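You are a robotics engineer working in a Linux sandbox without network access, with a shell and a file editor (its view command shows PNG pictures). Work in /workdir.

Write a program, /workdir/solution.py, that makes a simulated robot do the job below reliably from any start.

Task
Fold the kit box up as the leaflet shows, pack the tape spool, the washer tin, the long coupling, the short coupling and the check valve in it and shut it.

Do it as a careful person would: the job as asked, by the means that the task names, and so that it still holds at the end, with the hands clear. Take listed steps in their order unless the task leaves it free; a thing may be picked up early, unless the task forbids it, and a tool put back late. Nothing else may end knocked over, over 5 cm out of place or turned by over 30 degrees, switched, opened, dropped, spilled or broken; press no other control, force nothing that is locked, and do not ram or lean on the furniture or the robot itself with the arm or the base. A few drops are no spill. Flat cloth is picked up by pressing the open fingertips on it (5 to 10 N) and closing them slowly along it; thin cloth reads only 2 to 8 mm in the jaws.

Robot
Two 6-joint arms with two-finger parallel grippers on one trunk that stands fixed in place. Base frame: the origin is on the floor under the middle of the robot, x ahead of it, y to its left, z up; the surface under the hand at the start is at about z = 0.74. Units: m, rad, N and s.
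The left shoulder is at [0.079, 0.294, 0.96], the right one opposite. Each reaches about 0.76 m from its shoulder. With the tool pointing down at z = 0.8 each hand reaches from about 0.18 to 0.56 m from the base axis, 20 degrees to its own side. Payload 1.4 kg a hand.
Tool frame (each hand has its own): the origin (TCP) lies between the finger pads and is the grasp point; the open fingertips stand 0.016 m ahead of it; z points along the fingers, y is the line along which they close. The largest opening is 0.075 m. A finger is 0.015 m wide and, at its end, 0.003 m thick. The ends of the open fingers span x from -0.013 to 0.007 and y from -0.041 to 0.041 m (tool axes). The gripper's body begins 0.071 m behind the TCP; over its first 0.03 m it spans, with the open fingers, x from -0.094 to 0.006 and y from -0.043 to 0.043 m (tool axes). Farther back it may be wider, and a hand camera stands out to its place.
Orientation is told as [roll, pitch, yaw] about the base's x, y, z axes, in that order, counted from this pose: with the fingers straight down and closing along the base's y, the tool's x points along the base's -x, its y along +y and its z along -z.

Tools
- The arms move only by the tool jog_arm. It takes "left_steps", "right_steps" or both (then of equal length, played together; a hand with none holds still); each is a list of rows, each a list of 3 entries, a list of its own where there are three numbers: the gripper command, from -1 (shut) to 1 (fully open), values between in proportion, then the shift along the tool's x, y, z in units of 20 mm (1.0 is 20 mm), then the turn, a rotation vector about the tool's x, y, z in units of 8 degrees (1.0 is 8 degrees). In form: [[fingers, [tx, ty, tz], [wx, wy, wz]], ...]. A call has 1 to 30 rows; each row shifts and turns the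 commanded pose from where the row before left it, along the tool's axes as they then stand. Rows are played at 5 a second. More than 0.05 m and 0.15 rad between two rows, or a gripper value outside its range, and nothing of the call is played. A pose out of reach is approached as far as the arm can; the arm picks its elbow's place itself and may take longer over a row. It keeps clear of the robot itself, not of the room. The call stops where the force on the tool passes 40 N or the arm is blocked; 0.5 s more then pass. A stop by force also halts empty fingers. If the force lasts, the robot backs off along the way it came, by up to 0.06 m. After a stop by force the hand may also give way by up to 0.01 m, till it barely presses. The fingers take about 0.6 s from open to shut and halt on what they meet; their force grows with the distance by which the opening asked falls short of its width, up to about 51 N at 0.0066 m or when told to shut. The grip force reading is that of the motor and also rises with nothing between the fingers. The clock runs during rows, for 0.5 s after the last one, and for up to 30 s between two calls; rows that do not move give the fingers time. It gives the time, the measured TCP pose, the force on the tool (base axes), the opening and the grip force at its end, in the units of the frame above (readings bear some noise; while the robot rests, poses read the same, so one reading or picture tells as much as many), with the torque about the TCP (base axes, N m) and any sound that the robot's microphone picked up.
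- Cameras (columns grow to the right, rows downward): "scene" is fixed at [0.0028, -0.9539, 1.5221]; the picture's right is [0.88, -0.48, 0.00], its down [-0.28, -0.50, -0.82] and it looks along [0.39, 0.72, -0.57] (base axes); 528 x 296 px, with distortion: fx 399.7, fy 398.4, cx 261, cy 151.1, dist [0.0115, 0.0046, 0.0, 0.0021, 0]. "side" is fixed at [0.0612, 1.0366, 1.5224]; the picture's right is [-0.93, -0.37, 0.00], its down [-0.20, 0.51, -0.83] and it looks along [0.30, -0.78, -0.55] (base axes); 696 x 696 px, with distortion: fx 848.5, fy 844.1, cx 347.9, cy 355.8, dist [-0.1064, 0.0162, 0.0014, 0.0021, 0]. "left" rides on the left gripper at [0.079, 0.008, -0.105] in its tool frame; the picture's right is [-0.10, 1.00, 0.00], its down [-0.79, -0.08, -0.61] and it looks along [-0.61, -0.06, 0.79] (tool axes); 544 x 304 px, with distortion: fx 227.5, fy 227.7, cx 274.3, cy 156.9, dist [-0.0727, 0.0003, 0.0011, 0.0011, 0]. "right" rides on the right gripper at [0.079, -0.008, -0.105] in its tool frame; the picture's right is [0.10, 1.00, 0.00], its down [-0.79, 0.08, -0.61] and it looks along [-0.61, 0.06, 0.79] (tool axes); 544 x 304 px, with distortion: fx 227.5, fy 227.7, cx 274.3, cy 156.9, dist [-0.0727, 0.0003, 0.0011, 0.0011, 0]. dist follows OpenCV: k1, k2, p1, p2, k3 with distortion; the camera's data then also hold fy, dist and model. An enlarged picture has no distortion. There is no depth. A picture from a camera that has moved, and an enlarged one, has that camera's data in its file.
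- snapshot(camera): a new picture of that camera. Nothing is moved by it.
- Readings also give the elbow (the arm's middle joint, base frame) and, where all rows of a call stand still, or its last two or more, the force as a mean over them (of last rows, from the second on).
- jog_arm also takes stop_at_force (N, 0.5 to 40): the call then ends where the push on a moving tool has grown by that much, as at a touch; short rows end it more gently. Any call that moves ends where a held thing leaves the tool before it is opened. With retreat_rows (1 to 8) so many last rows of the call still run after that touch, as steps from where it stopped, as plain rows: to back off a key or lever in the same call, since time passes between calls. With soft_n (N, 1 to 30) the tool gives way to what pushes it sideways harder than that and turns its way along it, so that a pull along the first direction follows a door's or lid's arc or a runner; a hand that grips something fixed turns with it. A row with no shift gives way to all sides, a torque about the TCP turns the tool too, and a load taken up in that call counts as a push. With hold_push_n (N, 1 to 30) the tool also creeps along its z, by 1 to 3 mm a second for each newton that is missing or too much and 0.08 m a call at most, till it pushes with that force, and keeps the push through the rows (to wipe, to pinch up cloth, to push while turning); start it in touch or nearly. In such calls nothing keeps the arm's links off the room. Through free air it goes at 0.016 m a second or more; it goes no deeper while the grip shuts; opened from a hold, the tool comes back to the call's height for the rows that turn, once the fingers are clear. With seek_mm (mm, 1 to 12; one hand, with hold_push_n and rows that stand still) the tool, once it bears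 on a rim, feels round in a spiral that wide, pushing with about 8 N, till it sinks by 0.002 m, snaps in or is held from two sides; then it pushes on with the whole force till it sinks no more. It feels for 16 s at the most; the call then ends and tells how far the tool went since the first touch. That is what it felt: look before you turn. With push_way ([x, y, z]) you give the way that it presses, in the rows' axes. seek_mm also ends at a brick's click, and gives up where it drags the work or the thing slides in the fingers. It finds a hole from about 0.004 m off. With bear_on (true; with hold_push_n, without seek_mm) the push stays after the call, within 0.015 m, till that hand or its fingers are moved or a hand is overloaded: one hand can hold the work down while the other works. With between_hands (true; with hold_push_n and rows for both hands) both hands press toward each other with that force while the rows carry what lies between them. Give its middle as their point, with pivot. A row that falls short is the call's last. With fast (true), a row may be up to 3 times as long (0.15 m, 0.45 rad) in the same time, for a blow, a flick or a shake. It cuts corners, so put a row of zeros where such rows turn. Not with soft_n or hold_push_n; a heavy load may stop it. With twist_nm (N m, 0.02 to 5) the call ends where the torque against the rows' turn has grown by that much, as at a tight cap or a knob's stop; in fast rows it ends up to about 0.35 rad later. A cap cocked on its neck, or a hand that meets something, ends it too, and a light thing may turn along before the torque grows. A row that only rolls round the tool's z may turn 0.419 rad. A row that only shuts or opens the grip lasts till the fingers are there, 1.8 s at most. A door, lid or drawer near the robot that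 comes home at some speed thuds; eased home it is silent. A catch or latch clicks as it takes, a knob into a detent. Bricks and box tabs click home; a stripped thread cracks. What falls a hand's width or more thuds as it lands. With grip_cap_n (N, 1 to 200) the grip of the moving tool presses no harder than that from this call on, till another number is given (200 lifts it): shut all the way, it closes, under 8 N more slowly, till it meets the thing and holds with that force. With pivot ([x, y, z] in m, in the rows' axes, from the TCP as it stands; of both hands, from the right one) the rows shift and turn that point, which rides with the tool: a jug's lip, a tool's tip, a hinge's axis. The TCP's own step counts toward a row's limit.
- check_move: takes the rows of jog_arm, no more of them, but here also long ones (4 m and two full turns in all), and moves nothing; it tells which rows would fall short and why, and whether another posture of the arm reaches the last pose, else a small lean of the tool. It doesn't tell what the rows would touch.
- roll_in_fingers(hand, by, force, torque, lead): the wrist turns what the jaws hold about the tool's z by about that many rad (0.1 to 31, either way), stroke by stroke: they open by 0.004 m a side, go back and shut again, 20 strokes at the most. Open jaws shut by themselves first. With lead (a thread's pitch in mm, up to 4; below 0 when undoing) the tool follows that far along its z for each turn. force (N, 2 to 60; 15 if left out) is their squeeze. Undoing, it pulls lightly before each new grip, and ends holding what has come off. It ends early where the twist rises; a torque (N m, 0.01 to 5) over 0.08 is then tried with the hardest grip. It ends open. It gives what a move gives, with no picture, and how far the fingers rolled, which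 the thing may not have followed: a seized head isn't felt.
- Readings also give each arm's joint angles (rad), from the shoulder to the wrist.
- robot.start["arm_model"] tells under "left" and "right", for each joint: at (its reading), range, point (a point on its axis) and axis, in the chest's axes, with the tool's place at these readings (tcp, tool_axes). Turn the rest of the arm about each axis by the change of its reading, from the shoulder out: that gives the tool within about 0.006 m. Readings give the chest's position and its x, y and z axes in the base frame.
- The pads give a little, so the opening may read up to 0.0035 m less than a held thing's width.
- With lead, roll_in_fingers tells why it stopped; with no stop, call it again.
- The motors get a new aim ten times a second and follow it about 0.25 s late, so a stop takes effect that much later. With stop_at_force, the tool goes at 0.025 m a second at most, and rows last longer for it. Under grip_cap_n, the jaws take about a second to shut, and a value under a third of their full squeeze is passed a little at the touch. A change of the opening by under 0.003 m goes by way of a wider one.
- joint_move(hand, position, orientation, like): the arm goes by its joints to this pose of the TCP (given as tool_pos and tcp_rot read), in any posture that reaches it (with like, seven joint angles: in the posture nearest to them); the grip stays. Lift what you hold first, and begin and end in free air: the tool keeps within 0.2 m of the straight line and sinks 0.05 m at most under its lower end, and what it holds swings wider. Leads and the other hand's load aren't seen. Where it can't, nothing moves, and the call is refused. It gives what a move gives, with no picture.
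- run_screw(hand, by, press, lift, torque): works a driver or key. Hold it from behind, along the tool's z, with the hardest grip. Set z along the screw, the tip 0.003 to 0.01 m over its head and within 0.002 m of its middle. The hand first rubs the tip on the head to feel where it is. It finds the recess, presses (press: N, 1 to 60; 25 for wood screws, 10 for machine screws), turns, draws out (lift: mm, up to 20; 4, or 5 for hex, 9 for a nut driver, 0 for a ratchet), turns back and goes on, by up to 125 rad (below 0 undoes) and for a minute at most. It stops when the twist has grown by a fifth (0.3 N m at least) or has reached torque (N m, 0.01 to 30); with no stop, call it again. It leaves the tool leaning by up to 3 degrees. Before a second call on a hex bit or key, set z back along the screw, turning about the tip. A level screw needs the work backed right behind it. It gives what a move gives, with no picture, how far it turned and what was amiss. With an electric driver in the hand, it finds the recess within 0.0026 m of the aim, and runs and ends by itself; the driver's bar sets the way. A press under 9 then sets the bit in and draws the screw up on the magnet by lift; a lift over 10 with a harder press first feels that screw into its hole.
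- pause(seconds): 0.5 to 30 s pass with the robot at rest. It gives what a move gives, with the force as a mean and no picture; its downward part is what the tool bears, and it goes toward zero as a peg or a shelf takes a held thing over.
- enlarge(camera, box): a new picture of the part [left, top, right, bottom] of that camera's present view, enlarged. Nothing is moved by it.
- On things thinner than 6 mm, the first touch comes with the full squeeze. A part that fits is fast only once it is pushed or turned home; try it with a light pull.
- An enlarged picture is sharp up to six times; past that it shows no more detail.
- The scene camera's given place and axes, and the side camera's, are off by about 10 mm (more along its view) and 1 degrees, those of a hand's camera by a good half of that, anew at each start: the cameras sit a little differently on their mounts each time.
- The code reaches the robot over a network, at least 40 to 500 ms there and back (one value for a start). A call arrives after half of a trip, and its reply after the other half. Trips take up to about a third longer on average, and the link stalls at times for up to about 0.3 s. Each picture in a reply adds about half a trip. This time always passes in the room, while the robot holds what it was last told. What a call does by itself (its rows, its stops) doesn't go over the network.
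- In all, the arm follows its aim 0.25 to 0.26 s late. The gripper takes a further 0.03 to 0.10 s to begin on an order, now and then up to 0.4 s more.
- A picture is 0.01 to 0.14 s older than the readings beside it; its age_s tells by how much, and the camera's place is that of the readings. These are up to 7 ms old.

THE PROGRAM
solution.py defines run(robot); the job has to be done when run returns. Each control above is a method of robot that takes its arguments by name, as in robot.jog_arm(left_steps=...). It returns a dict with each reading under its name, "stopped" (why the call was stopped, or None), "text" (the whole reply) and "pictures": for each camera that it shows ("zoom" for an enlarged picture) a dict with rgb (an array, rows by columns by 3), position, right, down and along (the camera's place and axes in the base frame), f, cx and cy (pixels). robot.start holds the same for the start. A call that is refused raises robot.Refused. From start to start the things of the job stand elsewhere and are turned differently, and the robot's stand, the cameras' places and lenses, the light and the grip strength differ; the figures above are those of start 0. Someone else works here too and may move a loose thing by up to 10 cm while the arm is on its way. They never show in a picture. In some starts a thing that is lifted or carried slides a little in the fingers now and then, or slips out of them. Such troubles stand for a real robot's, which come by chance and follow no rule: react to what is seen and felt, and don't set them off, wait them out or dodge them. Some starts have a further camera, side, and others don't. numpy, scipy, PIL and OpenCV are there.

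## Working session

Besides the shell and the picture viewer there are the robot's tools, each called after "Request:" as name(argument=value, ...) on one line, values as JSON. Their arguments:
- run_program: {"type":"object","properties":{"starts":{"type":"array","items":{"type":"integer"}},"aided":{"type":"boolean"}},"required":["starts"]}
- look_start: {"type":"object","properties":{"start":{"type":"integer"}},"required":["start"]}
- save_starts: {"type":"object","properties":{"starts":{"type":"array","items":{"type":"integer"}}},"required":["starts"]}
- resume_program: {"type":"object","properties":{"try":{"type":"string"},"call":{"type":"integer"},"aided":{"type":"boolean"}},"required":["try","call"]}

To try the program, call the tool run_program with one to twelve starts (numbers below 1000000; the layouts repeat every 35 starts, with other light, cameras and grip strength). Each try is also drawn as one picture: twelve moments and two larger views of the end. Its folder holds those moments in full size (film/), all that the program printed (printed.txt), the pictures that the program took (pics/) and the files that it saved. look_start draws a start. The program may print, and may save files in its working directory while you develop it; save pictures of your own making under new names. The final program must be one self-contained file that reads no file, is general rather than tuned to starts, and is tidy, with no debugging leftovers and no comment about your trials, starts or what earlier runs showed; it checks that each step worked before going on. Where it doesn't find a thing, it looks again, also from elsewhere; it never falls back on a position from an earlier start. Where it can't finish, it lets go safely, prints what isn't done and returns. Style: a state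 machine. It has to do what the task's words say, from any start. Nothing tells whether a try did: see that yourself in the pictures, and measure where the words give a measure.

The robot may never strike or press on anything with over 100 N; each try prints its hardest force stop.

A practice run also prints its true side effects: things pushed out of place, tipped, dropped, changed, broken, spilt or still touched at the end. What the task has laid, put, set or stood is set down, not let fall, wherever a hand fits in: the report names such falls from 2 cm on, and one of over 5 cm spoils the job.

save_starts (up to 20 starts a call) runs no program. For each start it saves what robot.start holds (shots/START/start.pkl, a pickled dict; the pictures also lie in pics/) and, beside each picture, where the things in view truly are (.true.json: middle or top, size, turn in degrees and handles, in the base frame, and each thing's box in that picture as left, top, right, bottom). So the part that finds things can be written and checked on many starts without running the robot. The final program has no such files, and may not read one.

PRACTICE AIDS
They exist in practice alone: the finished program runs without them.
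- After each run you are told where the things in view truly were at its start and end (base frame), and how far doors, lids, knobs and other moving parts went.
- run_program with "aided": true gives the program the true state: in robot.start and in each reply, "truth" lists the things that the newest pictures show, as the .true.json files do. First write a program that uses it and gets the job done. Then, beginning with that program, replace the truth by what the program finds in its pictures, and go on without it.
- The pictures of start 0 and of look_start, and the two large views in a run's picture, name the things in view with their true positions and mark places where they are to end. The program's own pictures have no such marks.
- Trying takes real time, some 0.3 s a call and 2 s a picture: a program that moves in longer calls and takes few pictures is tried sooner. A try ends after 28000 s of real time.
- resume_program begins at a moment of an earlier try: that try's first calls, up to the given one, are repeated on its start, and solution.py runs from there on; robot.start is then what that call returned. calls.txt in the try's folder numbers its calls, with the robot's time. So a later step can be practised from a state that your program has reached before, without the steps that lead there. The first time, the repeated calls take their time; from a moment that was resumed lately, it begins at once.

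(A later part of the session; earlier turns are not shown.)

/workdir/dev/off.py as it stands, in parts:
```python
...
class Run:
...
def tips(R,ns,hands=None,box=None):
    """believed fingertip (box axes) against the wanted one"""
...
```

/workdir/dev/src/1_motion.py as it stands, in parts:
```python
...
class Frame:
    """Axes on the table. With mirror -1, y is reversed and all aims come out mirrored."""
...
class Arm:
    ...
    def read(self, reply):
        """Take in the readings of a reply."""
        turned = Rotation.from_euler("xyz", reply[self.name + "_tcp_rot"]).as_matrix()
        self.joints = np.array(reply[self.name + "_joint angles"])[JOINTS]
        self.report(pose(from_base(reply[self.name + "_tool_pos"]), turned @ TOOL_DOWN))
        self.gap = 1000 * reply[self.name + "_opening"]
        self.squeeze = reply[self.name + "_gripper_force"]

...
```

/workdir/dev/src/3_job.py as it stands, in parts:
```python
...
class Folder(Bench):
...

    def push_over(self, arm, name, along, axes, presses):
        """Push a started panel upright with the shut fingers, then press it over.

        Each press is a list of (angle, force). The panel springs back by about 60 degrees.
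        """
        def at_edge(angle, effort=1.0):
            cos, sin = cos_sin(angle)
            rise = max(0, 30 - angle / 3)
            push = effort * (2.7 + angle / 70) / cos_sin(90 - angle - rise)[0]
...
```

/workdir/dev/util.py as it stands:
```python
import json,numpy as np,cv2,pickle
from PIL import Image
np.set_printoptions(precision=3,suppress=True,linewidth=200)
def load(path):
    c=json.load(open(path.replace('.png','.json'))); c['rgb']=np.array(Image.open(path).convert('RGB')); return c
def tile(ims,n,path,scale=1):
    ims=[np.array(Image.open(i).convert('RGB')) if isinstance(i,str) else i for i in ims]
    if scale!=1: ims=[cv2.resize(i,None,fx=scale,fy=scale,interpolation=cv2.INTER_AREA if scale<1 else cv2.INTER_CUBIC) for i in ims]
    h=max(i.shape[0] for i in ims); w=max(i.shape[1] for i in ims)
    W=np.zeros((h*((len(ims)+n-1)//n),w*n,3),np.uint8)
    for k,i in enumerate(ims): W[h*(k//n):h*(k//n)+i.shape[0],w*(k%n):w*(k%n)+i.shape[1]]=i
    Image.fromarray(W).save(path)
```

Request:
run_program(starts=[13,7,17,10], aided=true)

```text
start 13: the program ran to its end; ended at 1665 s after 618 calls; force stops 0; side effects: none; picture: runs/064_start13/film.png
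truly, at the start (base frame, m): kit box middle [0.398, -0.116, 0.741], turned 0.0 degrees; tape spool middle [0.275, 0.282, 0.748], turned 92.0 degrees; kit box inside top [0.398, -0.114, 0.743], turned 0.0 degrees; washer tin middle [0.341, 0.249, 0.75], turned -176.0 degrees; long coupling middle [0.299, -0.309, 0.761], turned 121.0 degrees; short coupling middle [0.243, -0.447, 0.754], turned 141.0 degrees; check valve middle [0.304, -0.366, 0.752], turned -172.0 degrees; kit box left front ear middle [0.28, -0.217, 0.741], turned to 0.0 degrees (shut 90.0, open 0.0); kit box inner wall middle [0.397, -0.275, 0.741], turned to 0.0 degrees (shut 90.0, open 0.0); kit box wall top middle [0.397, -0.247, 0.741], turned to 0.0 degrees (shut 90.0, open 0.0); kit box front wall middle [0.397, -0.218, 0.741], turned to 0.0 degrees (shut 90.0, open 0.0); kit box left side middle [0.281, -0.115, 0.741], turned to -0.0 degrees (shut 90.0, open 0.0); kit box right front ear middle [0.515, -0.219, 0.741], turned to -0.0 degrees (shut 90.0, open 0.0); kit box lid flap middle [0.4, 0.176, 0.741], turned to 0.0 degrees (shut 90.0, open 0.0); kit box right side middle [0.515, -0.116, 0.742], turned to -0.0 degrees (shut 90.0, open 0.0); kit box left back ear middle [0.282, -0.013, 0.741], turned to 0.0 degrees (shut 90.0, open 0.0)
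truly, at the end (base frame, m): kit box middle [0.383, -0.032, 0.741], turned -2.0 degrees; tape spool middle [0.337, -0.044, 0.751], turned -160.0 degrees; kit box inside top [0.383, -0.031, 0.743], turned -2.0 degrees; washer tin middle [0.42, -0.056, 0.753], turned 130.0 degrees; long coupling middle [0.373, -0.004, 0.764], turned 145.0 degrees; short coupling middle [0.422, -0.003, 0.757], turned -72.0 degrees; check valve middle [0.331, 0.008, 0.755], turned -33.0 degrees; kit box wall top middle [0.38, -0.106, 0.793], turned to 84.0 degrees (shut 90.0, open 0.0); kit box left front ear middle [0.318, -0.103, 0.767], turned to 89.6 degrees (shut 90.0, open 0.0); kit box front wall middle [0.38, -0.109, 0.767], turned to 89.5 degrees (shut 90.0, open 0.0); kit box inner wall middle [0.38, -0.102, 0.768], turned to 95.2 degrees (shut 90.0, open 0.0); kit box lid flap middle [0.38, -0.097, 0.765], turned to 84.9 degrees (shut 90.0, open 0.0); kit box right front ear middle [0.442, -0.108, 0.767], turned to 89.6 degrees (shut 90.0, open 0.0); kit box left back ear middle [0.323, 0.044, 0.767], turned to 89.7 degrees (shut 90.0, open 0.0); kit box back wall middle [0.386, 0.045, 0.767], turned to 87.7 degrees (shut 90.0, open 0.0); kit box lid middle [0.383, -0.025, 0.789], turned to 94.8 degrees (shut 90.0, open 0.0)
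truly, parts that move: kit box left front ear turns from 90 (shut) to 0 (open) degrees: 0 at the start, -77 to 150.9 on the way, 89.6 at the end; kit box inner wall turns from 90 (shut) to 0 (open) degrees: 0 at the start, 0 to 107.4 on the way, 95.2 at the end; kit box wall top turns from 90 (shut) to 0 (open) degrees: 0 at the start, 0 to 97.6 on the way, 84 at the end; kit box front wall turns from 90 (shut) to 0 (open) degrees: 0 at the start, -0.1 to 90.8 on the way, 89.5 at the end; kit box left side turns from 90 (shut) to 0 (open) degrees: -0 at the start, -0 to 160.7 on the way, 89.7 at the end; kit box right front ear turns from 90 (shut) to 0 (open) degrees: -0 at the start, -63.9 to 149.5 on the way, 89.6 at the end; kit box lid flap turns from 90 (shut) to 0 (open) degrees: 0 at the start, 0 to 118.3 on the way, 84.9 at the end; kit box right side turns from 90 (shut) to 0 (open) degrees: -0 at the start, -0 to 157.7 on the way, 88.9 at the end
The box is folded, packed and shut.

start 7: the program ran to its end; ended at 1260 s after 540 calls; force stops 2, the hardest at 40 N; side effects: none; picture: runs/064_start7/film.png
truly, at the start (base frame, m): kit box middle [0.48, -0.018, 0.741], turned -177.0 degrees; tape spool middle [0.6, 0.238, 0.748], turned 68.0 degrees; kit box inside top [0.481, -0.019, 0.743], turned -177.0 degrees; washer tin middle [0.388, 0.226, 0.75], turned 156.0 degrees; long coupling middle [0.457, -0.527, 0.761], turned 88.0 degrees; short coupling middle [0.377, -0.417, 0.754], turned -55.0 degrees; check valve middle [0.566, -0.394, 0.752], turned -9.0 degrees; kit box right lid wing middle [0.386, -0.226, 0.741], turned to 0.0 degrees (shut 90.0, open 0.0); kit box right back ear middle [0.37, -0.126, 0.741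], turned to 0.0 degrees (shut 90.0, open 0.0); kit box lid middle [0.492, -0.217, 0.741], turned to 0.0 degrees (shut 90.0, open 0.0); kit box back wall middle [0.487, -0.12, 0.741], turned to -0.0 degrees (shut 90.0, open 0.0); kit box right side middle [0.363, -0.025, 0.741], turned to 0.0 degrees (shut 90.0, open 0.0); kit box lid flap middle [0.498, -0.309, 0.741], turned to 0.0 degrees (shut 90.0, open 0.0); kit box left lid wing middle [0.599, -0.213, 0.741], turned to 0.0 degrees (shut 90.0, open 0.0); kit box right front ear middle [0.358, 0.078, 0.741], turned to -0.0 degrees (shut 90.0, open 0.0); kit box left back ear middle [0.603, -0.112, 0.741], turned to 0.0 degrees (shut 90.0, open 0.0)
truly, at the end (base frame, m): kit box middle [0.446, 0.121, 0.742], turned 172.0 degrees; tape spool middle [0.512, 0.387, 0.748], turned 83.0 degrees; kit box inside top [0.445, 0.119, 0.743], turned 172.0 degrees; washer tin middle [0.388, 0.385, 0.75], turned -177.0 degrees; long coupling middle [0.457, -0.527, 0.761], turned 88.0 degrees; short coupling middle [0.377, -0.417, 0.754], turned -55.0 degrees; check valve middle [0.566, -0.394, 0.752], turned -9.0 degrees; kit box right front ear middle [0.346, 0.239, 0.751], turned to -0.0 degrees (shut 90.0, open 0.0); kit box inner wall middle [0.468, 0.279, 0.742], turned to 0.0 degrees (shut 90.0, open 0.0); kit box wall top middle [0.464, 0.251, 0.742], turned to 0.0 degrees (shut 90.0, open 0.0); kit box front wall middle [0.46, 0.222, 0.742], turned to -0.0 degrees (shut 90.0, open 0.0); kit box lid flap middle [0.404, -0.168, 0.742], turned to 0.2 degrees (shut 90.0, open 0.0); kit box right side middle [0.332, 0.137, 0.751], turned to 22.0 degrees (shut 90.0, open 0.0); kit box left front ear middle [0.556,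 0.209, 0.767], turned to -0.7 degrees (shut 90.0, open 0.0); kit box right lid wing middle [0.312, -0.064, 0.742], turned to 0.7 degrees (shut 90.0, open 0.0); kit box lid middle [0.418, -0.076, 0.741], turned to 0.1 degrees (shut 90.0, open 0.0)
truly, parts that move: kit box right lid wing turns from 90 (shut) to 0 (open) degrees: 0 at the start, 0 to 0.7 on the way, 0.7 at the end; kit box right back ear turns from 90 (shut) to 0 (open) degrees: 0 at the start, 0 to 0.2 on the way, 0 at the end; kit box lid turns from 90 (shut) to 0 (open) degrees: 0 at the start, -0.3 to 0.1 on the way, 0.1 at the end; kit box back wall turns from 90 (shut) to 0 (open) degrees: -0 at the start, -0.1 to 0.3 on the way, -0.1 at the end; kit box right side turns from 90 (shut) to 0 (open) degrees: 0 at the start, 0 to 53.2 on the way, 22 at the end; kit box lid flap turns from 90 (shut) to 0 (open) degrees: 0 at the start, 0 to 0.2 on the way, 0.2 at the end; kit box left lid wing turns from 90 (shut) to 0 (open) degrees: 0 at the start, 0 to 0.5 on the way, 0.5 at the end; kit box right front ear turns from 90 (shut) to 0 (open) degrees: -0 at the start, -0 to 0.2 on the way, -0 at the end
While standing the side walls up: a move was stopped.
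Not done: creasing the side walls; standing the side walls up; folding the ears in; creasing the front wall; rolling the front wall over; creasing the lid's wings and flap; standing the lid's wings and flap up; creasing the back wall; packing the parts; shutting the lid.

start 17: the program ran to its end; ended at 1247 s after 512 calls; force stops 0; side effects: none; picture: runs/064_start17/film.png
truly, at the start (base frame, m): kit box middle [0.337, -0.185, 0.741], turned 128.0 degrees; tape spool middle [0.359, 0.258, 0.748], turned -23.0 degrees; kit box inside top [0.335, -0.186, 0.743], turned 128.0 degrees; washer tin middle [0.507, 0.221, 0.75], turned -70.0 degrees; long coupling middle [0.418, -0.51, 0.761], turned 155.0 degrees; short coupling middle [0.568, -0.358, 0.754], turned -92.0 degrees; check valve middle [0.257, -0.538, 0.752], turned -165.0 degrees; kit box lid middle [0.181, -0.309, 0.741], turned to -0.0 degrees (shut 90.0, open 0.0); kit box back wall middle [0.257, -0.248, 0.741], turned to -0.0 degrees (shut 90.0, open 0.0); kit box left lid wing middle [0.244, -0.394, 0.741], turned to 0.0 degrees (shut 90.0, open 0.0); kit box left back ear middle [0.33, -0.34, 0.741], turned to 0.0 degrees (shut 90.0, open 0.0); kit box lid flap middle [0.108, -0.366, 0.741], turned to -0.0 degrees (shut 90.0, open 0.0); kit box right lid wing middle [0.112, -0.227, 0.741], turned to 0.0 degrees (shut 90.0, open 0.0); kit box right back ear middle [0.184, -0.157, 0.741], turned to 0.0 degrees (shut 90.0, open 0.0); kit box left side middle [0.41, -0.277, 0.741], turned to -0.0 degrees (shut 90.0, open 0.0); kit box right side middle [0.264, -0.093, 0.741], turned to 0.0 degrees (shut 90.0, open 0.0)
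truly, at the end (base frame, m): kit box middle [0.385, 0.035, 0.741], turned -179.0 degrees; tape spool middle [0.361, 0.384, 0.748], turned 2.0 degrees; kit box inside top [0.385, 0.033, 0.743], turned -179.0 degrees; washer tin middle [0.502, 0.385, 0.75], turned -49.0 degrees; long coupling middle [0.418, -0.51, 0.761], turned 155.0 degrees; short coupling middle [0.568, -0.358, 0.754], turned -92.0 degrees; check valve middle [0.257, -0.538, 0.752], turned -165.0 degrees; kit box lid flap middle [0.389, -0.245, 0.787], turned to 51.4 degrees (shut 90.0, open 0.0); kit box right lid wing middle [0.301, -0.165, 0.779], turned to 92.5 degrees (shut 90.0, open 0.0); kit box lid middle [0.388, -0.163, 0.759], turned to -1.0 degrees (shut 90.0, open 0.0); kit box wall top middle [0.384, 0.108, 0.793], turned to 80.1 degrees (shut 90.0, open 0.0); kit box left lid wing middle [0.474, -0.163, 0.779], turned to 92.7 degrees (shut 90.0, open 0.0); kit box right front ear middle [0.322, 0.107, 0.767], turned to 89.6 degrees (shut 90.0, open 0.0); kit box front wall middle [0.384, 0.111, 0.767], turned to 89.5 degrees (shut 90.0, open 0.0); kit box inner wall middle [0.384, 0.104, 0.769], turned to 99.0 degrees (shut 90.0, open 0.0); kit box left front ear middle [0.447, 0.109, 0.768], turned to 89.9 degrees (shut 90.0, open 0.0)
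truly, parts that move: kit box lid turns from 90 (shut) to 0 (open) degrees: -0 at the start, -1 to 0.5 on the way, -1 at the end; kit box back wall turns from 90 (shut) to 0 (open) degrees: -0 at the start, -1.4 to 31.5 on the way, 8.8 at the end; kit box left lid wing turns from 90 (shut) to 0 (open) degrees: 0 at the start, 0 to 172 on the way, 92.7 at the end; kit box left back ear turns from 90 (shut) to 0 (open) degrees: 0 at the start, -51.6 to 148.5 on the way, 79.3 at the end; kit box lid flap turns from 90 (shut) to 0 (open) degrees: -0 at the start, -0 to 102.3 on the way, 51.4 at the end; kit box right lid wing turns from 90 (shut) to 0 (open) degrees: 0 at the start, 0 to 172 on the way, 92.5 at the end; kit box right back ear turns from 90 (shut) to 0 (open) degrees: 0 at the start, -77.4 to 150 on the way, 81.5 at the end; kit box left side turns from 90 (shut) to 0 (open) degrees: -0 at the start, -0 to 153.8 on the way, 90.3 at the end
Not done: creasing the back wall; packing the parts; shutting the lid.

start 10: the program ran to its end; ended at 2128 s after 816 calls; force stops 1, the hardest at 40 N; side effects: none; picture: runs/064_start10/film.png
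truly, at the start (base frame, m): kit box middle [0.486, -0.128, 0.741], turned 6.0 degrees; tape spool middle [0.432, 0.244, 0.748], turned 88.0 degrees; kit box inside top [0.486, -0.126, 0.743], turned 6.0 degrees; washer tin middle [0.752, 0.217, 0.75], turned -67.0 degrees; long coupling middle [0.338, -0.443, 0.761], turned 40.0 degrees; short coupling middle [0.314, -0.197, 0.754], turned -21.0 degrees; check valve middle [0.407, -0.378, 0.752], turned -154.0 degrees; kit box left front ear middle [0.38, -0.241, 0.741], turned to -0.0 degrees (shut 90.0, open 0.0); kit box inner wall middle [0.502, -0.286, 0.741], turned to -0.0 degrees (shut 90.0, open 0.0); kit box wall top middle [0.499, -0.258, 0.741], turned to -0.0 degrees (shut 90.0, open 0.0); kit box left lid wing middle [0.361, 0.064, 0.741], turned to 0.0 degrees (shut 90.0, open 0.0); kit box front wall middle [0.496, -0.229, 0.741], turned to -0.0 degrees (shut 90.0, open 0.0); kit box left back ear middle [0.36, -0.038, 0.741], turned to 0.0 degrees (shut 90.0, open 0.0); kit box left side middle [0.37, -0.139, 0.741], turned to 0.0 degrees (shut 90.0, open 0.0); kit box lid middle [0.467, 0.071, 0.741], turned to 0.0 degrees (shut 90.0, open 0.0); kit box back wall middle [0.476, -0.026, 0.741], turned to -0.0 degrees (shut 90.0, open 0.0)
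truly, at the end (base frame, m): kit box middle [0.383, -0.031, 0.741], turned 0.0 degrees; tape spool middle [0.34, -0.05, 0.751], turned 151.0 degrees; kit box inside top [0.383, -0.029, 0.743], turned 0.0 degrees; washer tin middle [0.844, 0.236, 0.75], turned -64.0 degrees; long coupling middle [0.338, -0.443, 0.761], turned 40.0 degrees; short coupling middle [0.494, -0.389, 0.754], turned -45.0 degrees; check valve middle [0.407, -0.378, 0.752], turned -154.0 degrees; kit box lid flap middle [0.383, 0.243, 0.803], turned to 54.3 degrees (shut 90.0, open 0.0); kit box left lid wing middle [0.297, 0.164, 0.788], turned to 93.4 degrees (shut 90.0, open 0.0); kit box lid middle [0.383, 0.165, 0.769], turned to -0.7 degrees (shut 90.0, open 0.0); kit box right lid wing middle [0.469, 0.164, 0.788], turned to 94.2 degrees (shut 90.0, open 0.0); kit box wall top middle [0.383, -0.105, 0.793], turned to 84.0 degrees (shut 90.0, open 0.0); kit box left front ear middle [0.321, -0.104, 0.767], turned to 89.6 degrees (shut 90.0, open 0.0); kit box front wall middle [0.383, -0.108, 0.767], turned to 89.5 degrees (shut 90.0, open 0.0); kit box inner wall middle [0.383, -0.101, 0.768], turned to 95.2 degrees (shut 90.0, open 0.0); kit box right front ear middle [0.445, -0.104, 0.768], turned to 89.7 degrees (shut 90.0, open 0.0)
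truly, parts that move: kit box left front ear turns from 90 (shut) to 0 (open) degrees: -0 at the start, -78.8 to 150 on the way, 89.6 at the end; kit box inner wall turns from 90 (shut) to 0 (open) degrees: -0 at the start, -0 to 109.9 on the way, 95.2 at the end; kit box wall top turns from 90 (shut) to 0 (open) degrees: -0 at the start, -0 to 97.5 on the way, 84 at the end; kit box left lid wing turns from 90 (shut) to 0 (open) degrees: 0 at the start, 0 to 172 on the way, 93.4 at the end; kit box front wall turns from 90 (shut) to 0 (open) degrees: -0 at the start, -0.1 to 90.8 on the way, 89.5 at the end; kit box left back ear turns from 90 (shut) to 0 (open) degrees: 0 at the start, -78.8 to 148.7 on the way, 82.5 at the end; kit box left side turns from 90 (shut) to 0 (open) degrees: 0 at the start, 0 to 161.3 on the way, 90.4 at the end; kit box lid turns from 90 (shut) to 0 (open) degrees: 0 at the start, -0.7 to 0.3 on the way, -0.7 at the end
While packing the parts: the left hand can't reach [782. 239.  68.].
While packing the parts: the left hand can't reach [782. 239.  68.].
While packing the parts: the left hand can't reach [782. 239.  68.].
While packing the parts: the left hand can't reach [782. 239.  68.].
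While packing the parts: the left hand can't reach [782. 239.  68.].
While packing the parts: the left hand can't reach [782. 239.  68.].
While packing the parts: the left hand can't reach [782. 239.  68.].
While packing the parts: the left hand can't reach [782. 239.  68.].
While packing the parts: the left hand can't reach [782. 239.  68.].
While packing the parts: the left hand can't reach [782. 239.  68.].
While packing the parts: the left hand can't reach [782. 239.  68.].
While packing the parts: the left hand can't reach [782. 239.  68.].
While packing the parts: the left hand can't reach [782. 239.  68.].
While packing the parts: the left hand can't reach [782. 239.  68.].
While packing the parts: the left hand can't reach [782. 239.  68.].
While packing the parts: the left hand can't reach [782. 239.  68.].
While packing the parts: the left hand can't reach [782. 239.  68.].
Not done: packing the parts; shutting the lid.
```

```bash
cd /workdir; cat > dev/end.py <<'EOF'
import sys,glob; sys.path.insert(0,'/workdir/dev')
from util import *
ims=[np.array(Image.open(d+'/film.png').convert('RGB'))[620:980] for p in sys.argv[1:] for d in sorted(glob.glob('/workdir/runs/'+p))]
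tile(ims,1 if len(ims)<3 else 2,'/tmp/o.png',1 if len(ims)<3 else 0.6)
EOF
python dev/end.py 064_start13; awk '/== FOLD_SIDES/,/== FOLD_EARS/' runs/064_start13/log.txt | cut -c1-110 | tr -s ' ' | sed 's/push_over//' | tr '\n' ';' ; echo; echo; for s in 13 17 10; do awk '/== ROLL_FRONT/,/== CREASE_LID/' runs/064_start$s/log.txt | cut -c1-90 | tr -s ' '| sed 's/roll_front_wall//' | tail -n +7 | tr '\n' ';'; echo; echo; done; awk '/== SHUT/,0' runs/064_start13/log.txt | cut -c1-190
```

```text
== FOLD_SIDES call 175 clock 433.2 real 310; . 181  Sf=80; . 182  Sf=92; raised ('side', 1) (87.98106744920075, 31.89279887222409); . 183  Sf=140 EfF=-9 EfB=-9; pressed ('side', 1) 157.60622235635594 26.60868956715529; . 184  Sf=76 EfF=-0 EfB=-0; . 189  Sf=140 EfF=-9 EfB=-9; pressed ('side', 1) 157.4913802766895 27.109199785483618; . 190  Sf=80 EfF=-1 EfB=-1; . 194  Sf=141 EfF=-12 EfB=-12; pressed ('side', 1) 157.75166544983392 29.39355885651614; . 195  Sf=82 EfF=-2 EfB=-2; . 199  Sn=67; . 200  Sn=80; raised ('side', -1) (75.16120397387462, 40.33115902534613); . 201  Sn=149 EnF=-32 EnB=-32; pressed ('side', -1) 149.40394237282536 39.70023421039764; . 202  Sn=82 EnF=-35 EnB=-35; . 205  Sn=161 EnF=-77 EnB=-77; pressed ('side', -1) 159.5588555826021 38.23742881242493; . 206  Sn=89 EnF=-39 EnB=-39; FIT#11 0.98 387.9 -116.3 -0.5 (388 -116 -1) Sn=88(89) EnF=-40(-39) EnB=-38(-39) Sf=81(82) EfF=-2(-2) EfB=-2(;== FOLD_SIDES call 211 clock 540.5 real 390; . 218  Sf=142 EfF=-16 EfB=-16; pressed ('side', 1) 157.21255678276225 28.466147675851097; . 219  Sf=84 EfF=-4 EfB=-4; FIT#12 0.98 387.8 -116.5 -0.6 (388 -117 -1) Sn=88(89) EnF=-40(-39) EnB=-38(-39) Sf=82(84) EfF=-5(-4) EfB=-4(;== FOLD_SIDES call 224 clock 578.9 real 421; . 231  Sf=146 EfF=-26 EfB=-26; pressed ('side', 1) 157.16318678260424 38.20536639585606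; . 232  Sf=86 EfF=-14 EfB=-14; FIT#13 0.98 387.5 -116.7 -0.6 (388 -117 -1) Sn=88(89) EnF=-39(-39) EnB=-38(-39) Sf=85(86) EfF=-14(-14) EfB=-;== FOLD_SIDES call 237 clock 617.4 real 450; . 247  Sf=158 EfF=-64 EfB=-64; pressed ('side', 1) 164.08983729629185 47.349831571717225; . 248  Sf=91 EfF=-37 EfB=-37; FIT#14 0.98 387.3 -116.9 -0.7 (388 -117 -1) Sn=88(89) EnF=-39(-39) EnB=-38(-39) Sf=90(91) EfF=-37(-37) EfB=-;== FOLD_SIDES call 253 clock 660.6 real 482;== FOLD_EARS call 253 clock 660.6 real 482;

 . 323  inner=60; . 325  top=73 inner=107; squeezed 8.3 0 [-30. -73.6 10.2]; regrip 9.0 [-29.7 -73.5 10.6]; . 327  front=90 top=77 inner=103; seat 10.200000000000001 0; TEXT 328  ['heard: click, click']; . 328  top=80 inner=101; seat 14.7 2; . 330  Sf=90; FIT#18 0.96 390.0 -28.5 0.9 (390 -29 1) front=90(90) top=85(80) inner=95(99) Sn=90(90) E; . 338 press_wall_top top=85 inner=94;== CREASE_LID call 339 clock 947.2 real 710;

 . 283  inner=55; . 284  EnF=90 EfF=90; . 285  top=70 inner=110; squeezed 8.5 0 [-24.7 -72.6 17.3]; regrip 8.8 [-24.5 -72.6 17.5]; . 287  top=76 inner=104; seat 10.1 0; TEXT 288  ['heard: click, click']; . 288  top=80 inner=100; seat 13.4 2; . 290  Sf=90; FIT#16 0.94 385.1 39.2 0.4 (387 41 0) front=90(90) top=85(80) inner=95(99) Sn=88(90) EnF; . 298 press_wall_top top=85 inner=94;== CREASE_LID call 299 clock 772.6 real 596;

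 . 298  front=90 top=70 inner=110; squeezed 8.5 0 [-25.9 -70.6 16. ]; regrip 8.8 [-25.7 -70.5 16.1]; . 300  top=76 inner=104; seat 10.0 0; TEXT 301  ['heard: click, click']; . 301  top=80 inner=100; seat 13.799999999999999 2; . 303  Sf=90; FIT#17 0.97 384.6 -39.3 0.2 (386 -38 0) front=90(90) top=85(80) inner=95(99) Sn=90(90) E; . 311 press_wall_top top=84 inner=95;== CREASE_LID call 312 clock 876.5 real 649;

== SHUT call 570 clock 1547.5 real 1148
    . 576 raise_lid lid=16
    . 579 raise_lid lid=14
    . 580 raise_lid lid=62
    . 581 tuck_flap back=90
    . 582 tuck_flap lid=74
    . 583 tuck_flap back=88 EnB=89 EfB=89
  before tuck 18.611287073771663 [   0.2 -111.    67. ] [-0.7 84.2 35.3]
  tuck 18 -25 [  0. -89.  68.] [-1. 84. 35.]
    . 593 tuck_flap flap=63
  tuck 19 -20 [  1. -84.  62.] [-1. 84. 35.]
    . 594 tuck_flap lid=70 flap=79
  tuck 20 -9 [  1. -75.  58.] [ 0. 82. 37.]
    . 595 tuck_flap back=90 lid=67 flap=86
  tuck 21 -5 [  1. -72.  58.] [ 0. 81. 37.]
    . 596 tuck_flap flap=88
  tuck 22 -1 [  2. -69.  59.] [ 2. 79. 38.]
    . 597 tuck_flap flap=94
  tuck 23 5 [  3. -65.  59.] [ 2. 78. 40.]
    . 598 tuck_flap lid=63 flap=118 x=388 y=-35
  tuck 26 24 [  3. -50.  60.] [ 4. 74. 41.]
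    . 600 tuck_flap lid=67
  down 24 23 [  2. -51.  56.] [ 4. 74. 44.]
    . 601 tuck_flap flap=114
  down 20 18 [  2. -55.  52.] [ 4. 75. 47.]
    . 602 tuck_flap lid=70 flap=110 yaw=-1
  down 17 14 [  0. -59.  46.] [ 3. 75. 49.]
  down 15 12 [ -0. -60.  45.] [ 3. 76. 48.]
  down 15 12 [ -0. -60.  45.] [ 3. 76. 48.]
    . 605 tuck_flap back=87 lid=83 flap=107
  down 8 10 [ -1. -60.  45.] [ 2. 79. 42.]
    . 607 tuck_flap lid=86 flap=92 x=384 y=-33
    . 609 tuck_flap lid=94 flap=86
  pressed [ -9.7 -56.9  49.7]
  FIT#35 0.90 382.3 -32.0 -2.4 (383 -32 -2) front=91(90) top=85(84) inner=95(95) back=88(88) lid=90(95) flap=90(85) Sn=89(90) Wn=91(93) EnF=84(90) EnB=77(90) Sf=88(89) Wf=93(94) EfF=84(90) E
PRINT The box is folded, packed and shut.
END clock 1664.8 real 1252
```

View /tmp/o.png

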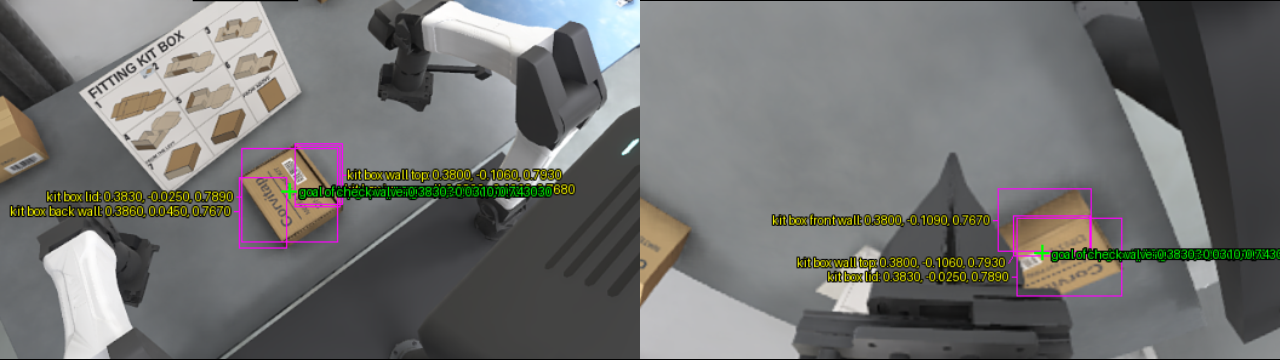

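```bash
cd /workdir; awk '/== CREASE_SIDES/,0' runs/064_start7/log.txt | grep -v '\. [0-9]* crease' | cut -c1-125 | tr -s ' ' | sed 's/push_over//; s/\(\.[0-9]\)[0-9]\+/\1/g' | head -75 | tr '\n' ';' ; echo; echo; awk '/== CREASE_BACK/,0' runs/064_start17/log.txt | cut -c1-125 | head -16; python - <<'EOF'
exec(open('/workdir/dev/off.py').read())
R=Run('064_start10'); ns=[c['n'] for c in R.calls if c['by']=='pull_closer']; tips(R,ns[:12],box=Frame())
EOF
grep "found washer\|close-up washer\|TEXT" runs/064_start10/log.txt | cut -c1-170 | head -20
```

```text
== CREASE_SIDES call 72 clock 164.0 real 131; . 76 drag x=457 y=100; FIT#1 0.9 455.4 99.7 2.7 (457 100 3); FIT#2 0.9 454.6 99.7 2.5 (457 100 3); table [-145.6 -1.7 -1.4]; pinch (-142.2, 0) True [(55, 13), (55, 12), (55, 10), (48, 11), (47, 10), (47, 10), (47, 14)]; FIT#3 0.9 453.6 100.0 2.8 (455 100 3) Sn=14(13);== CREASE_SIDES call 99 clock 226.9 real 177; . 103 drag y=117; FIT#4 0.9 452.9 117.2 1.8 (455 117 2) Sn=12(13); FIT#5 0.8 451.3 116.9 1.6 (455 117 2); table [-147. -1.6 -1. ]; pinch (-142.2, 0) True [(51, 9), (50, 10), (48, 13), (48, 10), (47, 14), (46, 12), (46, 11)]; FIT#6 0.9 451.1 117.2 1.9 (453 117 2) Sn=19(23);== CREASE_SIDES call 126 clock 285.5 real 216; . 130 drag x=401 y=120 yaw=1; FIT#7 0.7 398.7 121.2 0.7 (401 120 1) Sn=19(23); FIT#8 0.7 398.9 119.7 0.5 (401 120 1); table [142.3 -22. -3.5]; pinch (142.2, -20) True [(57, 13), (56, 11), (48, 11), (48, 14), (48, 14), (48, 14), (47, 13)]; FIT#9 0.8 400.6 121.3 0.6 (402 121 1) Sn=20(23) Sf=15(14);== CREASE_SIDES call 153 clock 347.5 real 256; . 157 drag x=395; FIT#10 0.7 392.7 121.0 0.3 (395 120 0) Sn=19(23) Sf=15(14); FIT#11 0.7 392.7 120.4 0.1 (395 120 0); table [140.3 -22.1 -3.4]; pinch (142.2, -20) True [(48, 13), (48, 13), (48, 11), (47, 14), (47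, 12), (46, 10), (46, 15)]; FIT#12 0.8 395.2 121.9 -0.1 (397 121 0) Sn=19(23) Sf=24(26);== CREASE_SIDES call 180 clock 402.6 real 293;== FOLD_SIDES call 180 clock 402.6 real 293; . 189  Sf=73 y=122; . 190  Sf=89; raised ('side', 1) (87.3, 32.8); . 191  Sf=140 EfF=-11 EfB=-11; pressed ('side', 1) 159.3 28.5; . 192  Sf=76 EfF=-1 EfB=-1; TEXT 195  ['stopped in row 14 (left hand): the arm was blocked; the commanded pose is now the measured one']; . 195  Sf=128; TEXT 196  ['stopped in row 6 (left hand): the arm was blocked; the commanded pose is now the measured one']; . 196  Sf=125 x=394; TEXT 197  ['stopped in row 6 (left hand): the arm was blocked; the commanded pose is now the measured one']; . 197  Sf=116 x=391 yaw=3; TEXT 198  ['stopped in row 6 (left hand): the arm was blocked; the commanded pose is now the measured one']; . 198  x=387;PRINT While standing the side walls up: a move was stopped.; . 200 let_go Sf=79 x=382 y=126 yaw=6; FIT#13 0.5 379.1 126.4 6.2 (382 125 6) Sn=20(23) Sf=24(79); FIT#14 0.6 379.1 126.3 6.1 (382 125 6) Sn=22(23) Sf=10(79);== FOLD_SIDES call 209 clock 471.5 real 347;== CREASE_SIDES call 209 clock 471.5 real 347; FIT#15 0.6 379.2 123.5 6.0 (382 125 6) Sn=21(23) Sf=10(79); FIT#16 0.6 379.0 125.6 5.8 (382 125 6) Sn=22(23) Sf=8(79); FIT#17 0.6 379.0 126.5 6.0 (382 125 6); table [132. -28.5 -4.3]; pinch (142.2, -20) True [(45, 0), (12, 14), (12, 13), (11, 11), (3, 19), (2, 19), (3, 19)]; TEXT 238 crease ['stopped in row 2 (left hand): the force on the tool passed its limit at 40 N (the readings are from afte; FIT#18 0.6 409.5 138.2 3.2 (412 137 3) Sn=20(23) Sf=-20(79); FIT#19 0.6 409.3 138.1 3.0 (412 137 3) Sn=21(23) Sf=7(79);== CREASE_SIDES call 247 clock 558.6 real 408; . 251 drag x=397 y=125 yaw=1; FIT#20 0.5 394.3 125.6 0.9 (397 124 1) Sn=20(23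) Sf=-24(79); FIT#21 0.6 394.6 125.7 0.6 (397 124 1) Sn=22(23) Sf=3(79); FIT#22 0.6 393.4 126.0 1.0 (397 124 1); table [139.5 -24.3 -3.5]; pinch (142.2, -20) True [(43, 1), (9, 14), (8, 14), (8, 11), (3, 17), (3, 17), (3, 18)]; FIT#23 0.8 428.4 133.0 -1.5 (430 132 -2) Sn=21(23) Sf=-19(79);== CREASE_SIDES call 280 clock 635.2 real 469; . 284 drag x=405 y=123; FIT#24 0.6 402.0 124.1 -2.1 (404 123 -2) Sn=20(23) Sf=-26(79); FIT#25 0.5 401.7 123.9 -2.3 (404 123 -2) Sn=22(23) Sf=-25(79); . 297 drag x=401 y=121; FIT#26 0.6 398.8 122.9 -2.0 (401 121 -2) Sn=20(23) Sf=-27(79); FIT#27 0.5 398.8 122.7 -2.2 (401 121 -2) Sn=22(23) Sf=-27(79); FIT#28 0.5 398.3 122.6 -2.2 (401 121 -2); table [139.5 -24.8 -4.6];

== CREASE_BACK call 450 clock 1097.1 real 837
    . 454 carry_by_wall x=390
    . 455 carry_by_wall back=30 EfB=83 y=-1
    . 456 carry_by_wall back=8 EfB=79 x=393 y=39
    . 457 carry_by_wall x=387 y=33
  FIT#31 0.96 385.5 30.3 0.3 (387 33 0) front=91(90) top=85(84) inner=95(96) back=6(7) flap=51(52) Sn=87(90) Wn=91(93) EnF=83
== CREASE_BACK call 462 clock 1126.1 real 859
    . 466 carry_by_wall x=382
    . 467 carry_by_wall top=82 inner=97 back=30 EfB=82 y=-3
    . 468 carry_by_wall back=9 EfB=79 x=386 y=37
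  FIT#32 0.94 384.0 33.4 0.8 (386 36 1) front=92(90) top=85(82) inner=95(97) back=7(8) flap=51(52) Sn=87(90) Wn=91(93) EnF=83
== CREASE_BACK call 474 clock 1154.9 real 883
    . 478 carry_by_wall x=381
    . 479 carry_by_wall back=30 EfB=82 y=0
    . 480 carry_by_wall back=9 EfB=79 x=386 y=43
    . 482 carry_by_wall y=41
649 pull_clos l [622. 231. 130.] err [-19.7 -28.8 -26.7] F [0. 0. 0.] w 0.0
650 pull_clos l [622. 231. 130.] err [-2.  -0.7 -2.9] F [0. 0. 0.] w 0.0
651 pull_clos l [757. 214.  35.] err [-3.2 -0.7 -3.6] F [0. 0. 0.] w 0.0
652 pull_clos l [665. 225.  21.] err [ 85.1 -10.2 -15.9] F [-2.   0.2 -5. ] w 0.0
653 pull_clos l [665. 225.  21.] err [-12.8   4.7 -21.4] F [-2.   0.2 -5. ] w 0.0 r [ 330. -330.  170.] err [-1.6 -1.5  0.6] F [0. 0. 0.] w 0.0
654 pull_clos l [622. 231. 130.] err [ 0.9  3.1 -1.7] F [0. 0. 0.] w 0.0
663 pull_clos l [715. 243. 130.] err [-0.8  1.5 -5.9] F [0. 0. 0.] w 0.0
672 pull_clos l [715. 243. 130.] err [-2.1  0.1 -8.1] F [0. 0. 0.] w 0.0
681 pull_clos l [715. 243. 130.] err [-2.3 -0.1 -6.6] F [0. 0. 0.] w 0.0
690 pull_clos l [715. 243. 130.] err [-0.9  0.2 -5.1] F [0. 0. 0.] w 0.0
699 pull_clos l [715. 243. 130.] err [-1.3 -1.2 -6.5] F [0. 0. 0.] w 0.0
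708 pull_clos l [715. 243. 130.] err [ 0.9 -0.9 -4.7] F [0. 0. 0.] w 0.0
  found washer tin 0.88 [751. 215.] None
   TEXT 301 roll_front_wall ['heard: click, click']
   TEXT 652 pull_closer ['stopped in row 7 (left hand): the force on the tool passed its limit at 40 N (the readings are from after the stop); the commanded']
  found washer tin 0.88 [844. 232.] None
```

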